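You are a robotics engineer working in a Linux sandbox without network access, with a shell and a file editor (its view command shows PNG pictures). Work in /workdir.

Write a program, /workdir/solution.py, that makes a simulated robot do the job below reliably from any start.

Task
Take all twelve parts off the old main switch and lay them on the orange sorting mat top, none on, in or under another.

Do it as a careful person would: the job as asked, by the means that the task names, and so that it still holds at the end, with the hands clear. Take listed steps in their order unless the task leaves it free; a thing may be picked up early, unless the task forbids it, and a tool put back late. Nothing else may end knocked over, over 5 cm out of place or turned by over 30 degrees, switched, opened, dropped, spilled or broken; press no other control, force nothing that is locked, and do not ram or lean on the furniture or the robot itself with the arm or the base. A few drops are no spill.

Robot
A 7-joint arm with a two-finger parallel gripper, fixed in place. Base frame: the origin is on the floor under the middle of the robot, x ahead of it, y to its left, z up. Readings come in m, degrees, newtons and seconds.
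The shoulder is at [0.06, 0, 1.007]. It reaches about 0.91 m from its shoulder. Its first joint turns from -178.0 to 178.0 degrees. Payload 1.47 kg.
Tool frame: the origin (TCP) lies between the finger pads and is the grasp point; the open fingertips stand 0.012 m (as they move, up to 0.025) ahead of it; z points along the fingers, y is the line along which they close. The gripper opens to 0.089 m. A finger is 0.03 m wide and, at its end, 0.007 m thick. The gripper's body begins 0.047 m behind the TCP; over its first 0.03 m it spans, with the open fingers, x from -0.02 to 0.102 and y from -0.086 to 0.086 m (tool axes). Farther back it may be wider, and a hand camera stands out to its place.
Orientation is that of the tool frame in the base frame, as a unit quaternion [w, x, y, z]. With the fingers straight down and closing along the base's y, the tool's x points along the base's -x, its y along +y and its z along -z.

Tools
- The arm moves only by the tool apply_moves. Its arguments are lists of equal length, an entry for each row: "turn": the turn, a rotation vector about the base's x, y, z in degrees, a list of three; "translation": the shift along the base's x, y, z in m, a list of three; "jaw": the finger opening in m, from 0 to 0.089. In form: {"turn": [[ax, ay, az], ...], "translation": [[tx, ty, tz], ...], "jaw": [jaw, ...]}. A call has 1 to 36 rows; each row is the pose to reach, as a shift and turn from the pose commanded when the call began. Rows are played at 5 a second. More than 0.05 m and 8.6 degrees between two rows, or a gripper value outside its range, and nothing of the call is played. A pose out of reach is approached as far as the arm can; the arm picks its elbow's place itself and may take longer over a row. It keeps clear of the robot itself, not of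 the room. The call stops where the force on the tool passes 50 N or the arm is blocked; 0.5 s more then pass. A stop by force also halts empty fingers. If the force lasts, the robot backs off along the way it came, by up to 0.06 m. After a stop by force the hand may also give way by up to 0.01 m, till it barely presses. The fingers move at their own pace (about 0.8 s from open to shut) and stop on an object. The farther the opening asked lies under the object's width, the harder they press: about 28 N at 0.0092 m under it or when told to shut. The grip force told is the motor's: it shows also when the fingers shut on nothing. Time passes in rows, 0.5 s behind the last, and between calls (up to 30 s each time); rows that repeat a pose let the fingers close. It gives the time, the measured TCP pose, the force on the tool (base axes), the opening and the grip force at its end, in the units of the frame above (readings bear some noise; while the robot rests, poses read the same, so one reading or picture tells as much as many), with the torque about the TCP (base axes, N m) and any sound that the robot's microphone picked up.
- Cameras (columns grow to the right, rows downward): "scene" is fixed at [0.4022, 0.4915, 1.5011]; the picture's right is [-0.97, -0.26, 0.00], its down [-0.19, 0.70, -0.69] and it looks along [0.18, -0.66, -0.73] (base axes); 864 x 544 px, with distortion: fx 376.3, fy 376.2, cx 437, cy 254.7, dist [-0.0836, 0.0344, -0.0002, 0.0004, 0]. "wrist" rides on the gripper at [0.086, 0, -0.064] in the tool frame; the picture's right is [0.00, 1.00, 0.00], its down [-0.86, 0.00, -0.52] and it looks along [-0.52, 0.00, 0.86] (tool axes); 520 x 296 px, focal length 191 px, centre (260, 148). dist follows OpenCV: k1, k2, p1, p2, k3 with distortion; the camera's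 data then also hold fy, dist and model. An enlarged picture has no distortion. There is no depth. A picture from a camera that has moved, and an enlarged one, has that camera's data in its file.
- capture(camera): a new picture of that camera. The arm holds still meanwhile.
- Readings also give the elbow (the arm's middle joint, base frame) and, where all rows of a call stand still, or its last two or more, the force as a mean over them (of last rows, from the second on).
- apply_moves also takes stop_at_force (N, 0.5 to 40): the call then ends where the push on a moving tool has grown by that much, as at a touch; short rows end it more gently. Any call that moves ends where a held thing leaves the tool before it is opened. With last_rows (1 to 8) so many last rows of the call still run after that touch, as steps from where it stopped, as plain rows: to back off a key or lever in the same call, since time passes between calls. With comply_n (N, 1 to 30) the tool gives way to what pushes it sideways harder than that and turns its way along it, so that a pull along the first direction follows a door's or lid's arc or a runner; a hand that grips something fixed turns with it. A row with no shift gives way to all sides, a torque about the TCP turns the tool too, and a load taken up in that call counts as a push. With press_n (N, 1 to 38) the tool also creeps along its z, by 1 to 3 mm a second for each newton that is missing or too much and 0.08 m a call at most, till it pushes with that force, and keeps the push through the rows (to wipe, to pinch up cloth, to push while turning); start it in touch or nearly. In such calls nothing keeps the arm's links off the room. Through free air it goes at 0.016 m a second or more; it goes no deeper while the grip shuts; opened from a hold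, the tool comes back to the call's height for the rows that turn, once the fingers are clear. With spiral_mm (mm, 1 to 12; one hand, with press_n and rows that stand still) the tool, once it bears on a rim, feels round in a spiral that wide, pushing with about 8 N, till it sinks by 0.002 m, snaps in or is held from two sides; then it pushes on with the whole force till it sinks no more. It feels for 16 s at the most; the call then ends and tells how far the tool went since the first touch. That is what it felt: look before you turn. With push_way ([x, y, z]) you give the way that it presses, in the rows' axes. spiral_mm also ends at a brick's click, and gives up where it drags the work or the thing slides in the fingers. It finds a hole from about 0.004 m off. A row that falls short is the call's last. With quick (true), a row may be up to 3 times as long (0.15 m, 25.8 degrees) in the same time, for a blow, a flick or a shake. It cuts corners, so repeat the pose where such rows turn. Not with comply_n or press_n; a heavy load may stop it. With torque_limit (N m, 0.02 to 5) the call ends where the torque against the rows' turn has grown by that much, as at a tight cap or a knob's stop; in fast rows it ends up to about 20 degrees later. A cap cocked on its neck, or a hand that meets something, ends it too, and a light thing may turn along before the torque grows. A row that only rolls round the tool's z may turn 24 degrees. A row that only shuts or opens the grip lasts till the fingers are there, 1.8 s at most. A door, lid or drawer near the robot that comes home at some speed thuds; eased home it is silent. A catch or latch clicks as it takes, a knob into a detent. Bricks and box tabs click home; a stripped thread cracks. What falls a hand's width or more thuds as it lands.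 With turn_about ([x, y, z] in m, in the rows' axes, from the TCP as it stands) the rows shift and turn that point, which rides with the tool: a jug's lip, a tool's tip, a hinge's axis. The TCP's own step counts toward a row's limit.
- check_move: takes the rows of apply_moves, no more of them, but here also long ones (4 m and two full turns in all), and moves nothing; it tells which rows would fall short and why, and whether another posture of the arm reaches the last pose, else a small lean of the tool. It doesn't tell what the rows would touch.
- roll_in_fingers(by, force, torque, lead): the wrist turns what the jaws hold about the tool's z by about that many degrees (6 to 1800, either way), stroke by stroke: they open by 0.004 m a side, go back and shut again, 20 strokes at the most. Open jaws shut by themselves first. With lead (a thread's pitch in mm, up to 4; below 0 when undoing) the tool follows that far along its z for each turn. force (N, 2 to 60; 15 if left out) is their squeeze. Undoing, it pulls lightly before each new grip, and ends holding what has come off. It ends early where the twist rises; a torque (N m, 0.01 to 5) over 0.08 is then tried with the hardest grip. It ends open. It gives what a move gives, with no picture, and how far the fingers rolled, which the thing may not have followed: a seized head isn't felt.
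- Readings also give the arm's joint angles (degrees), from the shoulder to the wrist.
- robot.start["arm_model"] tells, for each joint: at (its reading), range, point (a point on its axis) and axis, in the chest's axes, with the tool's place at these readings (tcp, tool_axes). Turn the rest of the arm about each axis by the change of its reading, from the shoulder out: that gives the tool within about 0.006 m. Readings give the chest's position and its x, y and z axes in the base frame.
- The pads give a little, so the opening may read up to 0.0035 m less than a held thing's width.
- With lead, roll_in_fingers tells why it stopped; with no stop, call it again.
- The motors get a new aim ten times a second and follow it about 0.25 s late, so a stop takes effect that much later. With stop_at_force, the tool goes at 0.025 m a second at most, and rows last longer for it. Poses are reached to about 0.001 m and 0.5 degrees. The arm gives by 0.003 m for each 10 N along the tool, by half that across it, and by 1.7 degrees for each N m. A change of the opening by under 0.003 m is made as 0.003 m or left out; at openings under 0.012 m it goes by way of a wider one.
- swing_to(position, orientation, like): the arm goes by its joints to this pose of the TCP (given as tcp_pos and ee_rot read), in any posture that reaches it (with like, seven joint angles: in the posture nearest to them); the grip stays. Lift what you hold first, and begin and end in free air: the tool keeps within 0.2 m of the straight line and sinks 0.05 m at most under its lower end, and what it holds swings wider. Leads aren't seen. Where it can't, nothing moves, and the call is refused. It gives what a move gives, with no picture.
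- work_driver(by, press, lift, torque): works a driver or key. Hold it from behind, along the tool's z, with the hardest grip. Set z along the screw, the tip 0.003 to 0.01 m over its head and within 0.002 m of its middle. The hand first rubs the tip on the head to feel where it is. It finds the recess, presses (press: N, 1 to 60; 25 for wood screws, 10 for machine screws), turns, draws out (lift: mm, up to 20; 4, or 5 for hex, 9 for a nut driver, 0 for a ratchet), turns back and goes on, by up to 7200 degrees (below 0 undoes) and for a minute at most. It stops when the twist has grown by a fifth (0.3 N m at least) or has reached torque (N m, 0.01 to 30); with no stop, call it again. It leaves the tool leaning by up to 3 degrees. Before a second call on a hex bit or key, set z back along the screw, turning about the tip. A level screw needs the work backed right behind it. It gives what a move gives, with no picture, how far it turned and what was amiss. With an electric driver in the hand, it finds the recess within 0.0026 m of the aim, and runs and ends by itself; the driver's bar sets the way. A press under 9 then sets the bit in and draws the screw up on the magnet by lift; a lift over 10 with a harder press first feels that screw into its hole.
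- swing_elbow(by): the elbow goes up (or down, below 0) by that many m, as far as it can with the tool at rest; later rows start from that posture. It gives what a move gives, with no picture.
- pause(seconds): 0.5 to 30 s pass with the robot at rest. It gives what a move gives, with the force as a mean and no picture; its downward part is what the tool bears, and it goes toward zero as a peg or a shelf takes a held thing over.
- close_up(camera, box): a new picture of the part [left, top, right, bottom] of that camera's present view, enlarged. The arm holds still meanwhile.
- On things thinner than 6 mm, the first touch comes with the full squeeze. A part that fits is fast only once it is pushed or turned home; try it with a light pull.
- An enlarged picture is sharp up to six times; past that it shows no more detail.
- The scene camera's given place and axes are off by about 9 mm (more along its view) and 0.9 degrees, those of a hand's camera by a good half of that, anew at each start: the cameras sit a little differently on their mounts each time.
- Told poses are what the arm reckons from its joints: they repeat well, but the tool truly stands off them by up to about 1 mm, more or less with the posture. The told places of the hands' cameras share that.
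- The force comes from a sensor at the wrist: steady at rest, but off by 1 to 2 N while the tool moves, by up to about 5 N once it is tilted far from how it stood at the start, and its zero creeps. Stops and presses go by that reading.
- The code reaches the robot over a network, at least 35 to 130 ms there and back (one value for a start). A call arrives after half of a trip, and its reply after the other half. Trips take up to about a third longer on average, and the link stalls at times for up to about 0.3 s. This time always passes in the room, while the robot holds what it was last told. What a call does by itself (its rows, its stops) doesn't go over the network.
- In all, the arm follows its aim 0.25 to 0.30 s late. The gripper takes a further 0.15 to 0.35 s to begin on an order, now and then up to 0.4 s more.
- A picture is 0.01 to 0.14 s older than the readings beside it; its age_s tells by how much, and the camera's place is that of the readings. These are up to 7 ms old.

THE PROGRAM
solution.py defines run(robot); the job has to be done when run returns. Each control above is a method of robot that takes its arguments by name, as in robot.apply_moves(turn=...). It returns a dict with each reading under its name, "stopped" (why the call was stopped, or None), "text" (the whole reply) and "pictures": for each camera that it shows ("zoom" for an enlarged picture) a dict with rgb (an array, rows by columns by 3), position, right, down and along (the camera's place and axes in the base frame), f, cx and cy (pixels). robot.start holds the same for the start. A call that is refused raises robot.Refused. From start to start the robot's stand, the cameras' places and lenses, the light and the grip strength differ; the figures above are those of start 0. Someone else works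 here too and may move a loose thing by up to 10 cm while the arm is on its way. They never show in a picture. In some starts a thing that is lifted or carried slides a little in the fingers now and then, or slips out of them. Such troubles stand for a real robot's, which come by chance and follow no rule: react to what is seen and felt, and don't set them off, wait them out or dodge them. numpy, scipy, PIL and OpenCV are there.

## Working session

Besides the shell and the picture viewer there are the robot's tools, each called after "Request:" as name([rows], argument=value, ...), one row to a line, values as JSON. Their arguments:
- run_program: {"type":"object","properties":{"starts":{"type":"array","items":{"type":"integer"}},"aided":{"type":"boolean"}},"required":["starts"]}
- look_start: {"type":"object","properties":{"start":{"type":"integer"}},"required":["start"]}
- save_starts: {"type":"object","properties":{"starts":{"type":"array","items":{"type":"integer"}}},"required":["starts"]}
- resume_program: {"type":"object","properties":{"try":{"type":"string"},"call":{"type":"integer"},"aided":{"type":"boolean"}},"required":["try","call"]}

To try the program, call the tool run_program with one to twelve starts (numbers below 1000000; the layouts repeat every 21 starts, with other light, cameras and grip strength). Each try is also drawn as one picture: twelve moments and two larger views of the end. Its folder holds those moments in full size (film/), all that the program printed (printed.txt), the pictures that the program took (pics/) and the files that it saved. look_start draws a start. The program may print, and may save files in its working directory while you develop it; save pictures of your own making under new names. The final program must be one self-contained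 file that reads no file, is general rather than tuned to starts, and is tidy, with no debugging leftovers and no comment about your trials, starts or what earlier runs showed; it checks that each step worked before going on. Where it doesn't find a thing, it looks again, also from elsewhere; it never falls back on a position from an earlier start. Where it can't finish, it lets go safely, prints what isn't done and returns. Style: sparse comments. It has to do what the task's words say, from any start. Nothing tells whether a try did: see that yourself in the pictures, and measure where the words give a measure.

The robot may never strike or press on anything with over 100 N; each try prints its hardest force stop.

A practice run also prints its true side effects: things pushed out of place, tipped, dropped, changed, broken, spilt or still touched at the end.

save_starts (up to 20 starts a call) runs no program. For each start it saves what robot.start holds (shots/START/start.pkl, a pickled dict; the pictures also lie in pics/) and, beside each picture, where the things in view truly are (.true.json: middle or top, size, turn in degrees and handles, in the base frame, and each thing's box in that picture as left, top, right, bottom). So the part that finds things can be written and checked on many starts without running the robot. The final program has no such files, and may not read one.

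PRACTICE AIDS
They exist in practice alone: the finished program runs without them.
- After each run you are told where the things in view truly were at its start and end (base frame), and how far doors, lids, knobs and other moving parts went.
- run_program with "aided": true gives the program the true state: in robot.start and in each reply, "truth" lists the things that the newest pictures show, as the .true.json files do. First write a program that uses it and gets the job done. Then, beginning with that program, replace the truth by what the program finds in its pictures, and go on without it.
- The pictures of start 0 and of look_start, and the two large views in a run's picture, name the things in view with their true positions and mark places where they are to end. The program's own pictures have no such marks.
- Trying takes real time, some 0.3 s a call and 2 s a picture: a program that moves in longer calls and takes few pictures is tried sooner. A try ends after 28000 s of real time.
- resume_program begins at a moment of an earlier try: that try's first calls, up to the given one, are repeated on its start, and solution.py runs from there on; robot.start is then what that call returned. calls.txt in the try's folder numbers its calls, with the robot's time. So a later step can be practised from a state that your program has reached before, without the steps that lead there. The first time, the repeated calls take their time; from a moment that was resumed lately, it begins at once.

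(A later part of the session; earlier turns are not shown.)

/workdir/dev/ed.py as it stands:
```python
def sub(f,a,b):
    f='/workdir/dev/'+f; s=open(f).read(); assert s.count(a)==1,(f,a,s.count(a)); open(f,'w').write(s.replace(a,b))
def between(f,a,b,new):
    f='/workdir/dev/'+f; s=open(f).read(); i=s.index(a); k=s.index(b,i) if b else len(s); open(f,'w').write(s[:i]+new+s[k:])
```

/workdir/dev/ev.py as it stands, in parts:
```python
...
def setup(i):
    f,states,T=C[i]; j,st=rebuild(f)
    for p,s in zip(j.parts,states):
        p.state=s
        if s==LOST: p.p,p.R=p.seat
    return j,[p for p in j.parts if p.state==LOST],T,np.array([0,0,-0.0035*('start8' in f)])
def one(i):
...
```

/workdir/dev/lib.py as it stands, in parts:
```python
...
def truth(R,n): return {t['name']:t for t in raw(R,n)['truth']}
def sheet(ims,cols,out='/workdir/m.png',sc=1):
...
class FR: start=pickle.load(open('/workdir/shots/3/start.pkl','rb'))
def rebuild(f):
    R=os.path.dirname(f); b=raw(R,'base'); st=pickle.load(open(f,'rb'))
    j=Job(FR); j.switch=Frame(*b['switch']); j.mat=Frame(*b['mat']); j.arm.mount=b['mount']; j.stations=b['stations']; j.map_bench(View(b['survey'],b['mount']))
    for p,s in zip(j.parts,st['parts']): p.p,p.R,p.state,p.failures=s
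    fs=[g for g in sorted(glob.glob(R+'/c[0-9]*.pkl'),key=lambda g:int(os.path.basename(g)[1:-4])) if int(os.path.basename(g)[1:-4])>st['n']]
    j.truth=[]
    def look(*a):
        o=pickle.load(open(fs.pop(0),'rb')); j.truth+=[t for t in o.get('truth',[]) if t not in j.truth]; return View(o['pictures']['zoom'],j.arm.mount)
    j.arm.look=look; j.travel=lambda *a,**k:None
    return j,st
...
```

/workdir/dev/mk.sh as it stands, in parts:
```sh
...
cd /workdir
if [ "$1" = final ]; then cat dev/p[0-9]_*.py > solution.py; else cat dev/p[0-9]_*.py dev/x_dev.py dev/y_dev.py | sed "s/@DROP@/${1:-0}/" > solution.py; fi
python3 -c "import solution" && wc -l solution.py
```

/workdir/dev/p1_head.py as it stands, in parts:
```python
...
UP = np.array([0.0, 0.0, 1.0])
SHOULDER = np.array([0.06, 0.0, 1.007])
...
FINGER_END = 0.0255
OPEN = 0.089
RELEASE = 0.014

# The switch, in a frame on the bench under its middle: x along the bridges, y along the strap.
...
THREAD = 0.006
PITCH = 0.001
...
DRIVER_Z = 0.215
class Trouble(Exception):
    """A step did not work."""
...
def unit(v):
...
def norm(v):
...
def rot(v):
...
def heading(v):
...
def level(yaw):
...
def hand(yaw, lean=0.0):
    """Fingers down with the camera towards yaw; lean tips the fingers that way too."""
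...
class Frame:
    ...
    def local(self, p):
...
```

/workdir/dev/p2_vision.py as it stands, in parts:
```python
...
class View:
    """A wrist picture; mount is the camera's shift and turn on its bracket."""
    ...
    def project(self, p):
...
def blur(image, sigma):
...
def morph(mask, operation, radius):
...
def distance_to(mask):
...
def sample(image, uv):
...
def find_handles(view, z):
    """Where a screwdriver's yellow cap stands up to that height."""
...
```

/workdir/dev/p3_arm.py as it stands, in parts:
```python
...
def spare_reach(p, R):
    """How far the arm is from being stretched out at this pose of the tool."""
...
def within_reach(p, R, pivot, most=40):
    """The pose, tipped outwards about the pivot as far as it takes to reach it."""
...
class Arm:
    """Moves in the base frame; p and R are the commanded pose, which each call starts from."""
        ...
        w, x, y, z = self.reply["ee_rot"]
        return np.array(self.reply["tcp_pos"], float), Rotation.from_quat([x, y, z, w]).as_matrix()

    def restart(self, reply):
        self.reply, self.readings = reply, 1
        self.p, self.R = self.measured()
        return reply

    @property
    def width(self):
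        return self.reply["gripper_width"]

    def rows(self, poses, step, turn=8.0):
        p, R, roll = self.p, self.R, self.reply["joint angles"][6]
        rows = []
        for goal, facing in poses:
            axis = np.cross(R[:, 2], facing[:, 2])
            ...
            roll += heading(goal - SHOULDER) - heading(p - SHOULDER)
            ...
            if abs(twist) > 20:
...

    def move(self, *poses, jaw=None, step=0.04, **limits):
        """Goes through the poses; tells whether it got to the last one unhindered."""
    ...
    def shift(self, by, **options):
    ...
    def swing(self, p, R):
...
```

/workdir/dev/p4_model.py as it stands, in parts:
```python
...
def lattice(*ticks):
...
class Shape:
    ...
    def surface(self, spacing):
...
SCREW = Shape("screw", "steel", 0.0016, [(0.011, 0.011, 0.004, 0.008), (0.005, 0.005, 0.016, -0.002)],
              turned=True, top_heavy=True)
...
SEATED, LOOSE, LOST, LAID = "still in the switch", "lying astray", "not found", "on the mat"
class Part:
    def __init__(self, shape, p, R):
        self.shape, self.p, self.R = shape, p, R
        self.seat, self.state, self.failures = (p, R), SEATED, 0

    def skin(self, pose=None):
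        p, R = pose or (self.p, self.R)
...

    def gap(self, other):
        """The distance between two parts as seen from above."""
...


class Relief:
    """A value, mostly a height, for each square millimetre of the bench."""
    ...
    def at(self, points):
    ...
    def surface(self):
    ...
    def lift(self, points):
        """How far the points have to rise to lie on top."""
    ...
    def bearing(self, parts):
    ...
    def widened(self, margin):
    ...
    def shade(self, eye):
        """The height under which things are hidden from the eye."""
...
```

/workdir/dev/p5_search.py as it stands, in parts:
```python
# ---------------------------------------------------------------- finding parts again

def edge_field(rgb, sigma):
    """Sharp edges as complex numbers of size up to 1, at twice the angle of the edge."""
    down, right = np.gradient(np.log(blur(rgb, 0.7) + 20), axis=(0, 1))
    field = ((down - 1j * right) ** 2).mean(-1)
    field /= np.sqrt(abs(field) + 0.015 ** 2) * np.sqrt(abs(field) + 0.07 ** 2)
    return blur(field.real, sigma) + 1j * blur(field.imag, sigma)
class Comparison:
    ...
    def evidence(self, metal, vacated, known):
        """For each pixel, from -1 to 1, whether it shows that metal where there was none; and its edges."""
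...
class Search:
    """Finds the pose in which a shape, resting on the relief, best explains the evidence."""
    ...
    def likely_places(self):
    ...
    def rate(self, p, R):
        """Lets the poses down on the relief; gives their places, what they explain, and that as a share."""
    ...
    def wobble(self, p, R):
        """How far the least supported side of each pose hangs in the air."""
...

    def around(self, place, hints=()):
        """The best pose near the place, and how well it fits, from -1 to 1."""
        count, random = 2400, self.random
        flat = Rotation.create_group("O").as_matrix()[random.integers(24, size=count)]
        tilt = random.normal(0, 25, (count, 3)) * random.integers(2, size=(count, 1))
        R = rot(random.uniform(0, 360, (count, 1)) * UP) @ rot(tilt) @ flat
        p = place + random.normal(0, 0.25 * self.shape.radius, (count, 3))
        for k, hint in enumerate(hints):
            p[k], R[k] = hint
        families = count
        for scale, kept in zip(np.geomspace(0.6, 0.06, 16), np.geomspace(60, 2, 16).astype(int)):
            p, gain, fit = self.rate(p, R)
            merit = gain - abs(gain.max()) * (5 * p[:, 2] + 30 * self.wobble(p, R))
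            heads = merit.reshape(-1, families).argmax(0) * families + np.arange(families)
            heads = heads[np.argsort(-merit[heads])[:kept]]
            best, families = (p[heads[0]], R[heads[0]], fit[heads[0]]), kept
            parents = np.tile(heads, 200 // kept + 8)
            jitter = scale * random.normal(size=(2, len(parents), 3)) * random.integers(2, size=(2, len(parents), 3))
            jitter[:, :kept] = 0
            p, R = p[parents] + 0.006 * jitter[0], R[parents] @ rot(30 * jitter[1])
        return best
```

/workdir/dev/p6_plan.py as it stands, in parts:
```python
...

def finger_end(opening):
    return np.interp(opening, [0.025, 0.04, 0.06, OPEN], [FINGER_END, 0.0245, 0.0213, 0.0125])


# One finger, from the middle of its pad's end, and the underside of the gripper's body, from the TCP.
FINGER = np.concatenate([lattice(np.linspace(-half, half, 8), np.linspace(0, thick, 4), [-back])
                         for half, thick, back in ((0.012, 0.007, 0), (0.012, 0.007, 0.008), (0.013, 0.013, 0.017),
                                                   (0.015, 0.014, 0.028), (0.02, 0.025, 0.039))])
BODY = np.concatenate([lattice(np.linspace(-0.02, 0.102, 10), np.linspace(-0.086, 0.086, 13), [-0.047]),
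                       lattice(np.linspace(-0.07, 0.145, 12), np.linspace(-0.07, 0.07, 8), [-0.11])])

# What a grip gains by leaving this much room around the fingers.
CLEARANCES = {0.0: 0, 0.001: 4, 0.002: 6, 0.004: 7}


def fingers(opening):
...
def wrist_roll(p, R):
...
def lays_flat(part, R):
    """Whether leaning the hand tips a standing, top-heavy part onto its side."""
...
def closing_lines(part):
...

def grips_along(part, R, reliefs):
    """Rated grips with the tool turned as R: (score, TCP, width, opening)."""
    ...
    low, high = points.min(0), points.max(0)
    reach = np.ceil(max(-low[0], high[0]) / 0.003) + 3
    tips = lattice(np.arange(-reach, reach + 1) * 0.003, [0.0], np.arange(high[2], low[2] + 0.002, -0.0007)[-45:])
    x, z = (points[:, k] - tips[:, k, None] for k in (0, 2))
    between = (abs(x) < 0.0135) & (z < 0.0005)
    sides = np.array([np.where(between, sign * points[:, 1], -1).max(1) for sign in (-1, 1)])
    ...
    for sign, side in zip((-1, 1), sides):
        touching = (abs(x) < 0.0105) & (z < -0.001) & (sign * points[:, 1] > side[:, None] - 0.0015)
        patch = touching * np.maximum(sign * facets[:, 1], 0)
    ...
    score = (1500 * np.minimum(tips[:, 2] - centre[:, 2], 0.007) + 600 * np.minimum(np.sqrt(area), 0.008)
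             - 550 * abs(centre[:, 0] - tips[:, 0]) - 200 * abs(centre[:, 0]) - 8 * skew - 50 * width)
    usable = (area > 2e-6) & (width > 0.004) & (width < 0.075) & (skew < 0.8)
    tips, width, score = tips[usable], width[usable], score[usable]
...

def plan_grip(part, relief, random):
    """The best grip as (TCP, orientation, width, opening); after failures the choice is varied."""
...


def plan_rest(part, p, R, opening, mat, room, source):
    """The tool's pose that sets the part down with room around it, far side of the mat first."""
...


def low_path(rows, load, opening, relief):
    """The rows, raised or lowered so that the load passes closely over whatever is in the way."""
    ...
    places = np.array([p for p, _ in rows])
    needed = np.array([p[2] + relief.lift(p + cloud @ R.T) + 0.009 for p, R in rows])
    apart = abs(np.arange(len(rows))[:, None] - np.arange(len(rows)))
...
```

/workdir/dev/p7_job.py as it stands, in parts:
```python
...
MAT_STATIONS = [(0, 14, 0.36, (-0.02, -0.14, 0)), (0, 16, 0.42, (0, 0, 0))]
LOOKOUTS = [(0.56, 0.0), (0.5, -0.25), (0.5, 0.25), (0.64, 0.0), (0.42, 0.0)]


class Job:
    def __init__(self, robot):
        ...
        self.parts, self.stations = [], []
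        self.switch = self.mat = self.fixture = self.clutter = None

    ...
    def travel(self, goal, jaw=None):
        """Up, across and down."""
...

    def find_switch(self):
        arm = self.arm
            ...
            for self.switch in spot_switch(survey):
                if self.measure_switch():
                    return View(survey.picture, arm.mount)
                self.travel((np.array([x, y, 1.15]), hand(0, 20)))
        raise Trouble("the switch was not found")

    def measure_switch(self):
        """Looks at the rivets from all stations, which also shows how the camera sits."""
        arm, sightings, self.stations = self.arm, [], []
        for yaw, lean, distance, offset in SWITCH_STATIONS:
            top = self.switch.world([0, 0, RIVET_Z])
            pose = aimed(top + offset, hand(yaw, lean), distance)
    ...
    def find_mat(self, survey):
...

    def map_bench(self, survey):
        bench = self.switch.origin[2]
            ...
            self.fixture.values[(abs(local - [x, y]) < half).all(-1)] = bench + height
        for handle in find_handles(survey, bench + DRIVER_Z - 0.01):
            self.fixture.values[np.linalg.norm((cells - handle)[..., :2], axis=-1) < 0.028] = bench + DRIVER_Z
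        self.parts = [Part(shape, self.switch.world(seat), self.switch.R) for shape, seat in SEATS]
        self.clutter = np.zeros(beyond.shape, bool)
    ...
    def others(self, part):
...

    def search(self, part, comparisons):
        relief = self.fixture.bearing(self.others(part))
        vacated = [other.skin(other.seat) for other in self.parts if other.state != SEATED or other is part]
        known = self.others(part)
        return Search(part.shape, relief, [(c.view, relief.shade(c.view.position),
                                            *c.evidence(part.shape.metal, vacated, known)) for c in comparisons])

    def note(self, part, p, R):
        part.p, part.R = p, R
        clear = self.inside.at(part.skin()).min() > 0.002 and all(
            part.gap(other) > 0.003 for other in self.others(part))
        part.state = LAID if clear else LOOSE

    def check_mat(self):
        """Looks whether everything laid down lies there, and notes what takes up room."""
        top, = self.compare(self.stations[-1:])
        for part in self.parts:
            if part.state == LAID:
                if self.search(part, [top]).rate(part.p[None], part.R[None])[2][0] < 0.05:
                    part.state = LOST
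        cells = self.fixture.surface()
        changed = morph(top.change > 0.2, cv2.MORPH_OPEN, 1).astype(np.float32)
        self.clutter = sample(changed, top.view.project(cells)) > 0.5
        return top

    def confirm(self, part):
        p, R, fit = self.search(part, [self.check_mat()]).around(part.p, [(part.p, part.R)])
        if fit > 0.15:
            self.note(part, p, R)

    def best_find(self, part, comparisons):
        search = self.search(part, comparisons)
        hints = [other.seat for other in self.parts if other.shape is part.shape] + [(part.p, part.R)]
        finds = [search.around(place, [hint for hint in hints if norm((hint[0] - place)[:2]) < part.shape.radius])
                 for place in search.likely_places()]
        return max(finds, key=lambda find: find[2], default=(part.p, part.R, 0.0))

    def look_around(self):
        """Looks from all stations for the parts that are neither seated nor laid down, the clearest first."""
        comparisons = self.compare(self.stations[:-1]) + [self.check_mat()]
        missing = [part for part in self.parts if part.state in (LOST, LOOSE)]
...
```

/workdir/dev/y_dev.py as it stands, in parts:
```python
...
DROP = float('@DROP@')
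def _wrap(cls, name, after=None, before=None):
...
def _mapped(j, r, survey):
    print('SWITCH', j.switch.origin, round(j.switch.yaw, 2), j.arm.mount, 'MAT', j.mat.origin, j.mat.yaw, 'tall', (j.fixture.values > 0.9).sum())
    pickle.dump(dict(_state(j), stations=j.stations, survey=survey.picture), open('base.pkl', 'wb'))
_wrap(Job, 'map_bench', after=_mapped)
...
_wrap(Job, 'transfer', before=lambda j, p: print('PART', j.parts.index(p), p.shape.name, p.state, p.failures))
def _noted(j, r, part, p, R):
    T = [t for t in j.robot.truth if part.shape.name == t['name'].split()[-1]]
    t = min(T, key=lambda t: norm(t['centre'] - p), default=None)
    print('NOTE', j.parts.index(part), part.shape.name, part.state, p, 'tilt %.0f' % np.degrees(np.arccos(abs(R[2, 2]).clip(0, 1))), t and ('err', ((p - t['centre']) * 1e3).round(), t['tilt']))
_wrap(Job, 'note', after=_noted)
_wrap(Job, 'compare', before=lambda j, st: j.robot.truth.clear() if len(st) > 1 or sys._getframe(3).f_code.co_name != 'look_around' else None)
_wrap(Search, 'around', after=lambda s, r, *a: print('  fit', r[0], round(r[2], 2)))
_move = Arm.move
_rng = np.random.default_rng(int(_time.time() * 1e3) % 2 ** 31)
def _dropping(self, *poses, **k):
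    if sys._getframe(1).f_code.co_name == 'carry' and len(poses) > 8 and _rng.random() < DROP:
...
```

View /workdir/m.png

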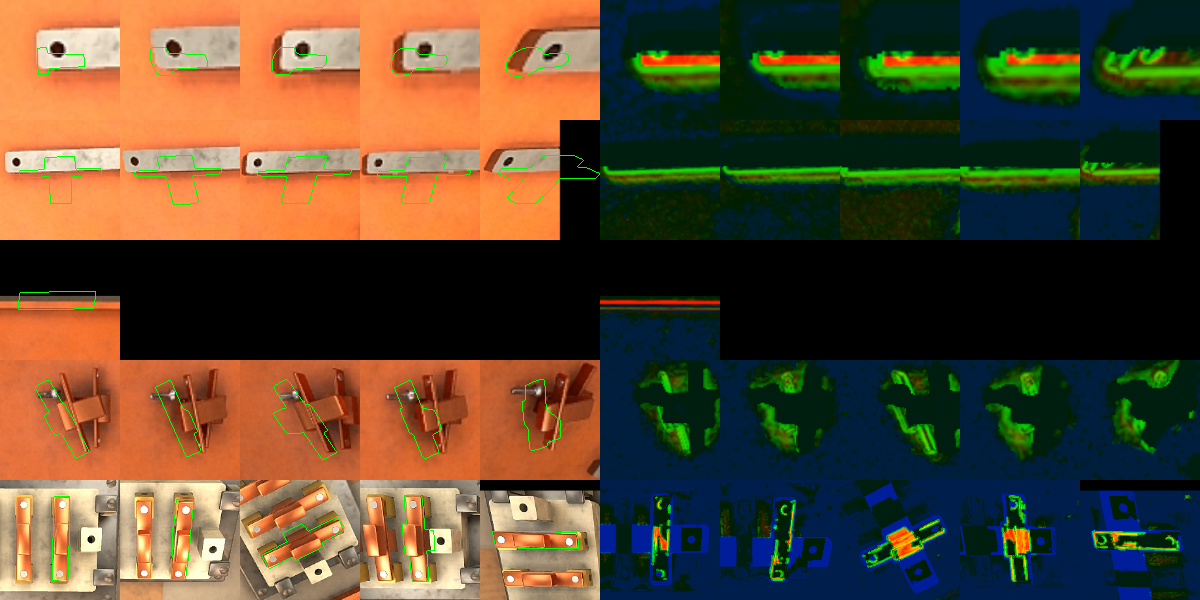

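```bash
cd /workdir && python3 - <<'E'
import sys; sys.path.insert(0,'dev')
from ed import *
# ---- search: split into around / polish
between('p5_search.py','    def around(',None,'''    def around(self, place, hints=()):
        """The best pose near the place, and how well it fits, from -1 to 1."""
        count, random = 2400, self.random
        flat = Rotation.create_group("O").as_matrix()[random.integers(24, size=count)]
        tilt = random.normal(0, 25, (count, 3)) * random.integers(2, size=(count, 1))
        R = rot(random.uniform(0, 360, (count, 1)) * UP) @ rot(tilt) @ flat
        p = place + random.normal(0, 0.25 * self.shape.radius, (count, 3))
        for k, hint in enumerate(hints):
            p[k], R[k] = hint
        return self.improve(p, R, np.geomspace(0.6, 0.06, 16), np.geomspace(60, 2, 16).astype(int))

    def polish(self, p, R):
        return self.improve(p[None], R[None], np.geomspace(0.4, 0.06, 6), [1] * 6)

    def improve(self, p, R, scales, survivors):
        """Keeps the best pose of the best families and scatters offspring round each, ever more closely."""
        families, random = len(p), self.random
        for scale, kept in zip(scales, survivors):
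            p, gain, fit = self.rate(p, R)
            merit = gain - abs(gain.max()) * (5 * p[:, 2] + 30 * self.wobble(p, R))
            heads = merit.reshape(-1, families).argmax(0) * families + np.arange(families)
            heads = heads[np.argsort(-merit[heads])[:kept]]
            best, families = (p[heads[0]], R[heads[0]], fit[heads[0]]), kept
            parents = np.tile(heads, 200 // kept + 8)
            jitter = scale * random.normal(size=(2, len(parents), 3)) * random.integers(2, size=(2, len(parents), 3))
            jitter[:, :kept] = 0
            p, R = p[parents] + 0.006 * jitter[0], R[parents] @ rot(30 * jitter[1])
        return best


''')
sub('p5_search.py','''# ---------------------------------------------------------------- finding parts again

''','''# ---------------------------------------------------------------- finding parts again

# How well a pose has to fit the pictures to be believed, or to be worth feeling for.
SURE, DOUBTFUL = 0.17, 0.05


''')
sub('p4_model.py','''        self.seat, self.state, self.failures = (p, R), SEATED, 0
''','''        self.seat, self.state, self.failures = (p, R), SEATED, 0
        self.left_seat = False
''')
sub('p4_model.py','''    def gap(self, other):''','''    def top(self):
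        return float(self.skin()[:, 2].max())

    def gap(self, other):''')
# ---- planning
between('p6_plan.py','def finger_end','BODY =','''def finger_end(opening):
    return np.interp(opening, [0.022, 0.04, 0.06, OPEN], [FINGER_END, 0.0243, 0.0213, 0.0125])


# One finger, from the middle of its pad's end, and the underside of the gripper's body, from the TCP.
FINGER_PROFILE = [(0, 0), (2.5, 0), (5, 0), (7, 3), (9.7, 5.5), (12, 8), (14, 8), (14.3, 22), (14.3, 38), (20, 46),
                  (26, 52), (34, 55), (44, 55), (0, 8), (0, 20), (0, 36)]
FINGER = np.array([(x, y, -back) for x in np.linspace(-15, 15, 9) for y, back in FINGER_PROFILE]) / 1000
''')
sub('p6_plan.py','''


# What a grip gains''','''

# What a grip gains''')
sub('p6_plan.py','abs(x) < 0.0135','abs(x) < 0.0155')
sub('p6_plan.py','abs(x) < 0.0105','abs(x) < 0.013')
sub('p6_plan.py','''    reach = np.ceil(max(-low[0], high[0]) / 0.003) + 3''','''    reach = np.ceil(max(-low[0], high[0]) / 0.003) + 3''')
sub('p6_plan.py',''' & (skew < 0.8)''',''' & (skew < most_skew)''')
sub('p6_plan.py','def grips_along(part, R, reliefs):','def grips_along(part, R, reliefs, most_skew):')
between('p6_plan.py','def plan_grip','def plan_rest','''def within_means(p, R, roomy):
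    return spare_reach(p + 0.02 * UP, R) > 0.002 and wrist_roll(p, R) < 150 and roomy.lift(p + BODY @ R.T) < -0.008


def plan_grip(part, relief, yaw, random):
    """The best grip as (TCP, orientation, width, opening), or None; after failures the choice is varied."""
    reliefs = {margin: relief.widened(margin) for margin in CLEARANCES}
    roomy, grips = relief.widened(0.012), []
    square = itertools.product(closing_lines(part), (0, -6, 6, -15, 15, -30, 30, -45, 45), [0.8])
    askew = itertools.product([level(yaw + k) for k in range(0, 180, 30)], (0, -10, 10), [2.5])
    for line, lean, most_skew in [*square, *(askew if part.state == LOOSE else ())]:
        down = unit(line * line[2] - UP)
        facing = np.stack([np.cross(line, down), line, down], 1) @ rot([0, lean, 0])
        tilt = np.degrees(np.arccos(min(-facing[2, 2], 1)))
        for (score, p, width, opening), R in itertools.product(grips_along(part, facing, reliefs, most_skew),
                                                               (facing, facing * [-1, -1, 1])):
            if within_means(p, R, roomy):
                score += 7 * lays_flat(part, R) - 0.15 * tilt - 0.03 * wrist_roll(p, R) - 3 * most_skew
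                grips.append((score + random.normal(0, min(part.failures, 2)), p, R, width, opening))
    return max(grips, key=lambda grip: grip[0])[1:] if grips else None


def plan_drag(part, relief, yaw, random):
    """Where to set the shut fingertips on a hemmed-in part, and the stroke that draws it into the open."""
    skin, tight, roomy, drags = part.skin(), relief.widened(0.001), relief.widened(0.012), []
    ground, crowding = relief.widened(-0.002), Relief(relief.corner, blur(relief.values, 12))
    for turn, lean, offset in itertools.product(range(-90, 90, 45), (0, 10, -10),
                                                lattice(np.arange(-4, 5), np.arange(-2, 3), [0]) * 0.003):
        R = hand(yaw + turn, lean)
        under = (abs(((skin - part.p) @ R - offset)[:, :2]) < [0.013, 0.004]).all(1)
        if under.any():
            p = part.p + R @ (offset + (((skin[under] - part.p) @ R[:, 2]).min() - FINGER_END) * UP)
            for stroke in 0.016 * np.array([level(yaw + k) for k in range(0, 360, 45)]):
                way = np.linspace(0, 1, 3)[:, None, None] * stroke
                if tight.lift(p + way + fingers(0) @ R.T).max() < -0.001 and within_means(p, R, roomy) \\
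                        and ground.lift(skin[::9] + way).max() < 0.002:
                    drags.append((random.normal(0, 0.0005) - crowding.at(part.p + stroke) - 0.3 * norm(offset)
                                  - 0.0002 * abs(lean), p, R, stroke))
    if not drags:
        raise Trouble(f"the {part.shape.name} is out of the fingers' reach")
    return max(drags, key=lambda drag: drag[0])[1:]


''')
sub('p6_plan.py','def low_path(rows, load, opening, relief):','def low_path(rows, load, opening, relief, clearance):')
sub('p6_plan.py','+ 0.009 for p, R in rows','+ clearance for p, R in rows')
# ---- job
sub('p7_job.py','self.switch = self.mat = self.fixture = self.clutter = None','self.switch = self.mat = self.fixture = self.inside = self.clutter = self.grey = None')
sub('p7_job.py','''    def find_switch(self):''','''    def straighten(self):
        """Goes over the switch with the elbow up: the arm repeats its poses best from one posture."""
        arm, p = self.arm, self.switch.origin * [0.9, 0.9, 1] + 0.29 * UP
        if arm.p[2] < p[2] - 0.03:
            raised = np.r_[arm.p[:2], p[2]]
            arm.move(within_reach(raised, arm.R, raised))
        arm.swing(p, hand(heading(p - SHOULDER), 10))

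    def find_switch(self):''')
sub('p7_job.py','''        arm, sightings, self.stations = self.arm, [], []
''','''        arm, sightings, self.stations = self.arm, [], []
        self.straighten()
''')
between('p7_job.py','    def search(self',None,'''    def search(self, part, comparisons):
        known = self.others(part)
        relief = self.fixture.bearing(known)
        vacated = [other.skin(other.seat) for other in self.parts if other.state != SEATED]
        return Search(part.shape, relief, [(c.view, relief.shade(c.view.position),
                                            *c.evidence(part.shape.metal, vacated, known)) for c in comparisons])

    def note(self, part, p, R, fit):
        part.p, part.R, part.left_seat = p, R, True
        apart = all(part.gap(other) > 0.003 for other in self.others(part))
        part.state = LAID if fit > SURE and apart and self.inside.at(part.skin()).min() > 0.002 else LOOSE

    def check_mat(self, comparisons, closely):
        """Looks whether everything laid down still lies there, and notes what takes up room."""
        for part in self.parts:
            if part.state == LAID:
                search = self.search(part, comparisons)
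                if closely or search.rate(part.p[None], part.R[None])[2][0] < SURE:
                    p, R, fit = search.polish(part.p, part.R)
                    part.state = LOST
                    if fit > SURE:
                        self.note(part, p, R, fit)
        top = comparisons[-1]
        changed = morph(top.change > 0.2, cv2.MORPH_OPEN, 1).astype(np.float32)
        self.clutter = sample(changed, top.view.project(self.fixture.surface())) > 0.5

    def confirm(self, part):
        comparisons = self.compare(self.stations[-1:])
        p, R, fit = self.search(part, comparisons).around(part.p, [(part.p, part.R)])
        if fit > SURE:
            self.note(part, p, R, fit)
        self.check_mat(comparisons, closely=False)

    def best_find(self, part, comparisons):
        search = self.search(part, comparisons)
        hints = [other.seat for other in self.parts if other.shape is part.shape] + [(part.p, part.R)]
        finds = [search.around(place, [hint for hint in hints if norm((hint[0] - place)[:2]) < part.shape.radius])
                 for place in search.likely_places()]
        return max(finds, key=lambda find: find[2], default=(part.p, part.R, 0.0))

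    def look_around(self):
        """Looks from all stations for the parts that are neither seated nor laid down, the clearest first."""
        self.straighten()
        comparisons = self.compare(self.stations)
        self.check_mat(comparisons[-len(MAT_STATIONS):], closely=True)
        missing = [part for part in self.parts if part.state in (LOST, LOOSE)]
        for part in missing:
            part.state = LOST
        while missing:
            part, p, R, fit = max(((part, *self.best_find(part, comparisons)) for part in missing),
                                  key=lambda find: find[3])
            missing.remove(part)
            in_its_hole = part.shape is SCREW and norm((p - part.seat[0])[:2]) < 0.005
            if not part.left_seat and (fit <= SURE or in_its_hole):
                (part.p, part.R), part.state = part.seat, SEATED
            elif fit > (SURE if self.next_part() else DOUBTFUL):
                self.note(part, p, R, fit)

    # ---- handling

    def feel_down(self, goal, force):
        """Goes to the pose till something is touched; tells how far short it stopped."""
        arm = self.arm
        for _ in range(3):
            start = arm.p
            if arm.move(goal, step=0.003, stop_at_force=force):
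                return 0.0
            if arm.reply["contact_force"][2] > 0.7 * force or norm(arm.p - start) < 0.001 \\
                    or norm(arm.p - goal[0]) < 0.007:
                break
        return norm(arm.p - goal[0])

    def close_on(self, part, least):
        arm, opening = self.arm, self.arm.jaw
        arm.move(jaw=0.0)
        if arm.width < max(EMPTY, least):
            arm.move(jaw=opening)
            part.state, part.left_seat = LOST, True
            raise Trouble(f"the grip missed the {part.shape.name}")

    def unscrew(self, part):
        """Rolls the screw out by its head, with the fingertips just over the strap."""
        arm, foot = self.arm, part.seat[0] + 0.006 * UP
        p, R = within_reach(foot + FINGER_END * UP, hand(self.switch.yaw + 30 * (part.failures % 2)), foot)
        self.travel((p + 0.015 * UP, R), jaw=0.02)
        if self.feel_down((p - 0.005 * UP, R), 3) > 0.008:
            raise Trouble("the fingers did not get round the screw's head")
        p = np.r_[p[:2], arm.p[2] + 0.0006]
        for _ in range(8):
            arm.move((p, arm.R), jaw=0.02, step=0.002)
            self.close_on(part, 0.007)
            arm.move(jaw=0.02)
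            reply = arm.restart(self.robot.roll_in_fingers(by=-900, force=25, lead=-1000 * PITCH))
            if reply["grasp_force"] > 5 and 0.007 < arm.width < 0.0125:
                arm.jaw = 0.0
                part.p = part.seat[0] + (THREAD + arm.p[2] - p[2] - 0.001) * UP
                return
            arm.move(jaw=0.02)
        raise Trouble("the screw did not come out")

    def approach(self, part, p, R, opening):
        """Brings the fingers over the part; gives the way back from the pose."""
        back = unit(UP - R[:, 1] * R[2, 1])
        start = p + back * (part.top() + 0.012 - (p + fingers(opening) @ R.T)[:, 2].min())
        self.travel(within_reach(start, R, start), jaw=opening)
        return back

    def grip(self, part, p, R, width, opening):
        back = self.approach(part, p, R, opening)
        short = self.feel_down((p, R), 4)
        if short > 0.006:
            part.state = LOST
            raise Trouble(f"the fingers did not get round the {part.shape.name}")
        if short:
            self.arm.shift(0.0008 * back)
        self.close_on(part, width - 0.012 if part.state == SEATED else 0)

    def drag(self, part, p, R, stroke):
        self.approach(part, p, R, 0.0)
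        self.feel_down((p - 0.003 * UP, R), 2.5)
        part.state = LOST
        self.arm.shift(stroke, step=0.002, press_n=3, push_way=[0, 0, -1], stop_at_force=12)

    def carry(self, part, rest, load, relief, clearance):
        arm, R = self.arm, self.arm.R
        part.state = LOST
        for extra in (0, 0.015, 0.03):
            path = low_path([(arm.p, arm.R)] + arm.rows([rest], 0.015, 7.0), load, arm.width, relief, clearance + extra)
            lifted = arm.move(path[0], step=0.005, stop_at_force=25) and arm.holding
            if lifted and arm.move(*path[1:]) and arm.holding:
                part.p, part.R = rest[0] + rest[1] @ load.mean(0), rest[1] @ R.T @ part.R
                return self.set_down(rest[0][2] - 0.004)
            if not (lifted and arm.holding):
                break
        raise Trouble(f"the {part.shape.name} " + ("is stuck" if arm.holding else "slipped from the fingers"))

    def set_down(self, lowest):
        arm = self.arm
        self.feel_down((np.r_[arm.p[:2], lowest], arm.R), 2.5)
        arm.move(jaw=min(arm.width + RELEASE, OPEN))

    def let_go(self):
        """Sets down whatever is held where the hand is."""
        if self.arm.holding:
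            self.set_down(self.switch.origin[2] + FINGER_END)

    def room(self, part):
        taken = self.fixture.bearing(self.others(part)).values > self.fixture.values
        return Relief(self.fixture.corner,
                      np.minimum(distance_to(taken | self.clutter) * Relief.STEP, self.inside.values))

    def transfer(self, part):
        arm, relief, room = self.arm, self.fixture.bearing(self.others(part)), self.room(part)
        source = self.switch.origin - 0.3 * unit(self.switch.origin * [1, 1, 0])
        if part.shape is SCREW and part.state == SEATED:
            self.straighten()
            self.unscrew(part)
            width = arm.width
            rest, load = plan_rest(part, arm.p, arm.R, width + RELEASE, self.mat, room, source)
        else:
            grip = plan_grip(part, relief, self.switch.yaw, self.random)
            if grip is None:
                return self.make_room(part, relief)
            p, R, width, _ = grip
            rest, load = plan_rest(part, p, R, width + RELEASE, self.mat, room, source)
            self.straighten()
            self.grip(part, *grip)
        self.carry(part, rest, load, relief, 0.009 if abs(arm.width - width) < 0.003 else 0.022)
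        self.confirm(part)

    def make_room(self, part, relief):
        """A hemmed-in part first waits for its neighbours to go; then it is drawn into the open."""
        part.failures = max(part.failures + 1, PATIENCE)
        if part.state == LOOSE and part.failures > PATIENCE:
            drag = plan_drag(part, relief, self.switch.yaw, self.random)
            self.straighten()
            self.drag(part, *drag)

    def next_part(self):
        """Strays first, then the switch from the top down; what keeps failing has to wait."""
        turns = []
        for part in self.parts:
            if part.state in (SEATED, LOOSE) and part.failures < 3 * PATIENCE:
                above = [other.state for other in self.others(part)
                         if other.top() > part.top() + 0.002 and part.gap(other) < 0.001]
                if part.state == LOOSE or SEATED not in above:
                    turns.append((part.failures + (PATIENCE - 0.5) * (part.state == SEATED) + 4 * bool(above), part))
        return min(turns, key=lambda turn: turn[0])[1] if turns else None

    def work(self):
        survey = self.find_switch()
        self.find_mat(survey)
        self.map_bench(survey)
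        for _ in range(70):
            part, last_reply = self.next_part(), self.arm.reply
            if part is None:
                break
            try:
                self.transfer(part)
            except (Trouble, self.robot.Refused) as trouble:
                print(trouble)
                part.failures += 1
                self.let_go()
            if all(other.state == LAID for other in self.parts):
                self.check_mat(self.compare(self.stations[-len(MAT_STATIONS):]), closely=True)
            if self.arm.reply is not last_reply and any(other.state in (LOST, LOOSE) for other in self.parts):
                self.look_around()


def run(robot):
    job = Job(robot)
    try:
        job.work()
    except (Trouble, robot.Refused) as trouble:
        print("Stopped:", trouble)
        job.let_go()
        job.arm.shift(0.1 * UP)
    undone = [f"{part.shape.name} {part.state}" for part in job.parts if part.state != LAID]
    print("Not done: " + ", ".join(undone) if undone else
          "All twelve parts lie on the mat." if job.parts else "Not done: no part was taken off.")
''')
sub('p7_job.py','''(0.42, 0.0)]
''','''(0.42, 0.0)]
PATIENCE = 3
''')
sub('p1_head.py','OPEN = 0.089\n','OPEN = 0.089\nEMPTY = 0.0015\n')
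sub('p3_arm.py','''    def rows(self''','''    @property
    def holding(self):
        return self.jaw == 0 and self.width > EMPTY and "left the tool" not in (self.reply["stopped"] or "")

    def rows(self''')
# dev hooks
sub('y_dev.py','def _noted(j, r, part, p, R):\n','def _noted(j, r, part, p, R, fit):\n    if sys._getframe(2).f_code.co_name == "check_mat" and part.state == LAID: return\n')
sub('y_dev.py',"part.state, p, 'tilt","part.state, p, 'fit %.2f' % fit, 'tilt")
between('y_dev.py',"_wrap(Job, 'compare'","_wrap(Search","_wrap(Job, 'compare', before=lambda j, st: j.robot.truth.clear())\n")
between('y_dev.py','def _dropping',None,'''_left = [int('@MAXD@')]
def _dropping(self, *poses, **k):
    if sys._getframe(1).f_code.co_name == 'carry' and _left[0] > 0 and _rng.random() < (DROP if len(poses) > 1 else float('@LIFT@')):
        _left[0] -= 1
        if len(poses) == 1: poses = self.rows(poses, 0.005); n = int(_rng.integers(0, len(poses)))
        else: n = int(_rng.integers(0, min(len(poses), 18)))
        print('DROP at row', n, 'of', len(poses))
        if n == 0 or _move(self, *poses[:n]):
            _move(self, *poses[n:n + (1 if k else 3)], jaw=self.width + 0.006)
        self.reply['stopped'] = 'dev drop'
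        return False
    return _move(self, *poses, **k)
if DROP: _dropping.__code__ = _dropping.__code__.replace(co_name='move'); Arm.move = _dropping
''')
sub('mk.sh','sed "s/@DROP@/${1:-0}/"','sed "s/@DROP@/${1:-0}/; s/@LIFT@/${2:-0}/; s/@MAXD@/${3:-99}/"')
sub('ev.py',"        if s==LOST: p.p,p.R=p.seat\n","        p.left_seat=s!=SEATED\n        if s==LOST: p.p,p.R=p.seat\n")
sub('lib.py',"j.arm.look=look;","""cmp,nt=j.compare,j.note
    def compare(s): j.cs=cmp(s); return j.cs
    def note(part,p,R,fit): nt(part,p,R,fit); part.fit=fit
    j.compare,j.note,j.straighten=compare,note,lambda:None
    j.arm.look=look;""")
E
cat dev/t7.py
```

```text
from lib import *
class FR: start=pickle.load(open('shots/3/start.pkl','rb'))
ims=[]
for S in [(.73,-.05),(.73,.1),(.58,.1),(.63,-.05)]:
    j=Job(FR); j.switch=Frame([*S,.75]); j.mat=Frame([S[0]-.015,S[1]-.285,.754]); pic=load('runs/011_start3','c003'); pic['position']=pic['position']+[S[0]-.73,S[1]+.05,0]; j.map_bench(View(pic,np.zeros(6)))
    print((j.fixture.values>0.9).sum())
    while (part:=j.next_part()):
        t=time.time()
        relief,room=j.fixture.bearing(j.others(part)),j.room(part); source = j.switch.origin - 0.3 * unit(j.switch.origin * [1, 1, 0])
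        if part.shape is SCREW: p,R,w,o=part.p+0.0255*UP,hand(170),0.011,0.02
        else: p,R,w,o=plan_grip(part,relief,j.random)
        t1=time.time()-t
        rest,ld=plan_rest(part,p,R,w+RELEASE,j.mat,room,source)
        if S in [(.73,.1)]: print(part.shape.name,((j.switch.local(p+R[:,2]*FINGER_END))*1e3).round(1),round(heading(R[:,0])),R[:,2].round(2),round(w,4),round(o,4),'rest',rest[0].round(3),round(heading(rest[1][:,0])),rest[1][2,2].round(2),'%.1f %.1f'%(t1,time.time()-t))
        j.note(part,rest[0]+rest[1]@R.T@(part.p-p),rest[1]@R.T@part.R); assert part.state==LAID
    ims.append(((j.fixture.bearing(j.parts).values-0.75)*8000)[150:800,130:470])
sheet(ims,4)
```

```bash
cd /workdir && python3 - <<'E'
import sys; sys.path.insert(0,'dev')
from ed import *
sub('p3_arm.py',''' and "left the tool" not in (self.reply["stopped"] or "")''','')
sub('p7_job.py','''            if not (lifted and arm.holding):
                break
''','''            arm.move()
            if not (lifted and arm.holding):
                break
''')
sub('p7_job.py','''                if self.measure_switch():
                    return View(survey.picture, arm.mount)
                self.travel((np.array([x, y, 1.15]), hand(0, 20)))
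''','''                if 0.35 < norm(self.switch.origin - SHOULDER) < 0.87:
                    if self.measure_switch():
                        return View(survey.picture, arm.mount)
                    self.travel((np.array([x, y, 1.15]), hand(0, 20)))
''')
open('dev/t7.py','w').write('''from lib import *
ims=[]
for f in ['runs/012_start0','runs/012_start3','runs/012_start4','runs/013_start8']:
    j,st=rebuild(sorted(glob.glob(f+'/conf*.pkl'))[0]); j.parts=[Part(p.shape,*p.seat) for p in j.parts]
    print((j.fixture.values>0.9).sum())
    while (part:=j.next_part()):
        t=time.time()
        relief,room=j.fixture.bearing(j.others(part)),j.room(part); source = j.switch.origin - 0.3 * unit(j.switch.origin * [1, 1, 0])
        if part.shape is SCREW: p,R,w,o=part.p+0.0315*UP,hand(0),0.011,0.02
        else: p,R,w,o=plan_grip(part,relief,j.switch.yaw,j.random)
        t1=time.time()-t
        rest,ld=plan_rest(part,p,R,w+RELEASE,j.mat,room,source)
        if f[-1] in '04': print(part.shape.name,((j.switch.local(p+R[:,2]*FINGER_END))*1e3).round(1),round(heading(R[:,0])),R[:,2].round(2),round(w,4),round(o,4),'rest',rest[0].round(3),round(heading(rest[1][:,0])),rest[1][2,2].round(2),'%.1f %.1f'%(t1,time.time()-t))
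        j.note(part,rest[0]+rest[1]@R.T@(part.p-p),rest[1]@R.T@part.R,1); assert part.state==LAID
    ims.append(((j.fixture.bearing(j.parts).values-0.745)*8000)[150:900,130:470])
sheet(ims,4,sc=0.7)
''')
E
python3 dev/t7.py
```

```text
2461
screw [ -0. -53.  64.] 0 [ 0.  0. -1.] 0.011 0.02 rest [ 0.796 -0.291  0.79 ] 0 -0.82 0.0 0.0
screw [ 0. 53. 64.] 0 [ 0.  0. -1.] 0.011 0.02 rest [ 0.754 -0.291  0.79 ] 0 -0.82 0.0 0.0
strap [ 0.  0. 56.] -90 [ 0.  0. -1.] 0.016 0.027 rest [ 0.718 -0.255  0.78 ] -90 -1.0 1.0 1.2
bridge [ -0.  -30.   45.8] 90 [ 0.  0. -1.] 0.024 0.031 rest [ 0.795 -0.231  0.799] 0 -0.82 1.7 1.7
bridge [ 0.   0.  45.8] -90 [ 0.  0. -1.] 0.024 0.035 rest [ 0.652 -0.289  0.799] -90 -0.82 1.7 1.7
bridge [ 0.  30.  45.8] -90 [ 0.  0. -1.] 0.024 0.031 rest [ 0.778 -0.151  0.799] -90 -0.82 1.5 1.5
terminal [-27.  -30.   36.1] 0 [ 0.  0. -1.] 0.014 0.021 rest [ 0.67  -0.243  0.796] 0 -1.0 0.8 1.0
terminal [ 27.  -27.   31.2] 90 [ 0.  0. -1.] 0.016 0.023 rest [ 0.766 -0.12   0.791] 90 -1.0 0.9 1.0
terminal [-27.    0.   31.2] -90 [ 0.  0. -1.] 0.016 0.027 rest [ 0.772 -0.075  0.791] -90 -1.0 0.9 1.0
terminal [27.  -0.  31.2] -90 [ 0.  0. -1.] 0.016 0.027 rest [ 0.658 -0.195  0.791] -90 -1.0 0.9 1.0
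terminal [-27.   30.   31.2] 0 [ 0.  0. -1.] 0.014 0.021 rest [ 0.706 -0.141  0.791] 0 -1.0 0.9 1.1
terminal [27.  30.  31.2] 0 [ 0.  0. -1.] 0.014 0.021 rest [ 0.724 -0.075  0.791] 0 -1.0 1.0 1.1
2465
2462
screw [  0. -53.  64.] 0 [ 0.  0. -1.] 0.011 0.02 rest [ 0.652 -0.39   0.789] 0 -0.82 0.0 0.1
screw [-0. 53. 64.] 0 [ 0.  0. -1.] 0.011 0.02 rest [ 0.61  -0.39   0.789] 0 -0.82 0.0 0.1
strap [ 0.  0. 56.] -90 [ 0.  0. -1.] 0.016 0.027 rest [ 0.646 -0.3    0.779] -90 -1.0 1.2 1.4
bridge [  0.  -30.   45.8] -90 [ 0.  0. -1.] 0.024 0.031 rest [ 0.562 -0.389  0.798] -90 -0.82 1.8 1.9
bridge [ 0.   0.  45.8] -90 [ 0.  0. -1.] 0.024 0.035 rest [ 0.58  -0.341  0.798] -90 -0.82 1.8 1.9
bridge [-0.  30.  45.8] -90 [ 0.  0. -1.] 0.024 0.031 rest [ 0.58  -0.293  0.798] -90 -0.82 1.8 1.8
terminal [-27.  -27.   31.2] -90 [ 0.  0. -1.] 0.016 0.023 rest [ 0.484 -0.369  0.791] -90 -1.0 1.0 1.1
terminal [ 27.  -30.   36.1] 0 [ 0.  0. -1.] 0.014 0.021 rest [ 0.658 -0.186  0.795] 0 -1.0 0.9 1.0
terminal [-27.    0.   31.2] -90 [ 0.  0. -1.] 0.016 0.027 rest [ 0.586 -0.258  0.791] -90 -1.0 0.9 1.0
terminal [27.  -0.  31.2] -90 [ 0.  0. -1.] 0.016 0.027 rest [ 0.496 -0.324  0.791] -90 -1.0 0.8 1.0
terminal [-27.   30.   31.2] 0 [ 0.  0. -1.] 0.014 0.021 rest [ 0.61  -0.186  0.791] 0 -1.0 0.9 1.1
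terminal [27.  30.  31.2] 0 [ 0.  0. -1.] 0.014 0.021 rest [ 0.538 -0.252  0.791] 0 -1.0 1.0 1.1
4924
```

View /workdir/m.png

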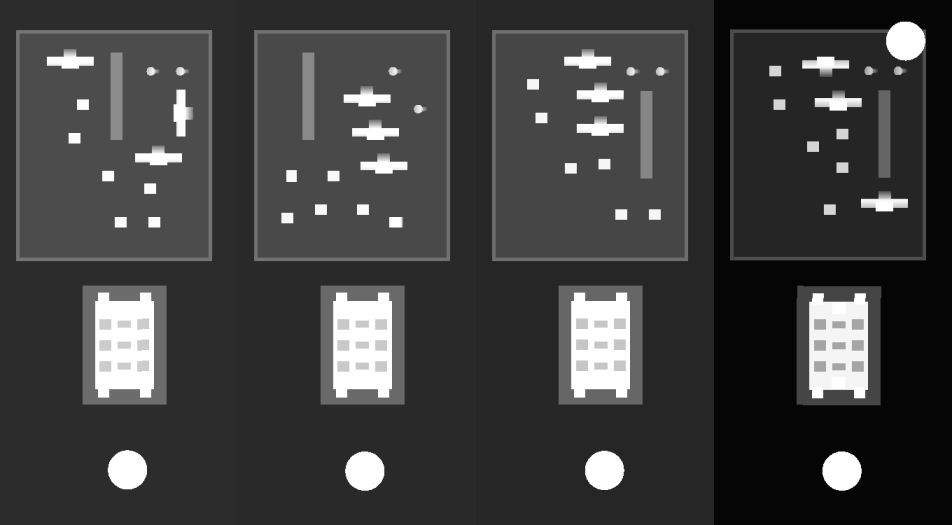

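```bash
cd /workdir && python3 - <<'E'
import sys; sys.path.insert(0,'dev')
from ed import *
sub('p6_plan.py','- 550 * abs(centre','- 400 * abs(centre')
sub('p6_plan.py','''                score += 7 * lays_flat(part, R) - 0.15 * tilt - 0.03 * wrist_roll(p, R) - 3 * most_skew
''','''                score += 7 * lays_flat(part, R) - 0.15 * tilt - (wrist_roll(p, R) / 90) ** 3 - 3 * most_skew
''')
sub('p7_job.py','''                        return View(survey.picture, arm.mount)
''','''                        self.travel((np.array([x, y + 0.12, 1.15]), hand(0, 20)))
                        return View(survey.picture, arm.mount), arm.look()
''')
sub('p7_job.py','''    def find_switch(self):
''','''    def find_switch(self):
        """Finds and measures the switch; gives two views of the bench around it."""
''')
sub('p7_job.py','def map_bench(self, survey):','def map_bench(self, surveys):')
sub('p7_job.py','''        for handle in find_handles(survey, bench + DRIVER_Z - 0.01):
            self.fixture.values[np.linalg.norm((cells - handle)[..., :2], axis=-1) < 0.028] = bench + DRIVER_Z
''','''        for handle, again in itertools.product(*[find_handles(view, bench + DRIVER_Z - 0.01) for view in surveys]):
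            if norm(handle - again) < 0.02:
                self.fixture.values[np.linalg.norm((cells - again)[..., :2], axis=-1) < 0.028] = bench + DRIVER_Z
''')
sub('p7_job.py','''        survey = self.find_switch()
        self.find_mat(survey)
        self.map_bench(survey)
''','''        surveys = self.find_switch()
        self.find_mat(surveys[0])
        self.map_bench(surveys)
''')
sub('y_dev.py','survey=survey.picture','survey=survey[0].picture, again=survey[1].picture')
sub('lib.py',"j.map_bench(View(b['survey'],b['mount']))","j.map_bench([View(b['survey'],b['mount']),View(b.get('again',b['survey']),b['mount'])])")
E
python3 dev/t7.py | grep term | cut -c1-70; dev/mk.sh 0.15 0.3 5
```

```text
terminal [-27.  -27.   31.2] 90 [ 0.  0. -1.] 0.016 0.023 rest [ 0.658
terminal [ 27.  -27.   31.2] 90 [ 0.  0. -1.] 0.016 0.023 rest [ 0.766
terminal [-27.    0.   31.2] -90 [ 0.  0. -1.] 0.016 0.027 rest [ 0.77
terminal [27.  -0.  31.2] -90 [ 0.  0. -1.] 0.016 0.027 rest [ 0.658 -
terminal [-27.   30.   31.2] 0 [ 0.  0. -1.] 0.014 0.021 rest [ 0.706 
terminal [27.  30.  31.2] 0 [ 0.  0. -1.] 0.014 0.021 rest [ 0.724 -0.
terminal [-27.  -27.   31.2] -90 [ 0.  0. -1.] 0.016 0.023 rest [ 0.48
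terminal [ 27.  -27.   31.2] -90 [ 0.  0. -1.] 0.016 0.023 rest [ 0.64
terminal [-27.    0.   31.2] -90 [ 0.  0. -1.] 0.016 0.027 rest [ 0.58
terminal [27.  -0.  31.2] -90 [ 0.  0. -1.] 0.016 0.027 rest [ 0.496 -
terminal [-27.   30.   31.2] 0 [ 0.  0. -1.] 0.014 0.021 rest [ 0.598 
terminal [27.  30.  31.2] 0 [ 0.  0. -1.] 0.014 0.021 rest [ 0.538 -0.
1285 solution.py
```

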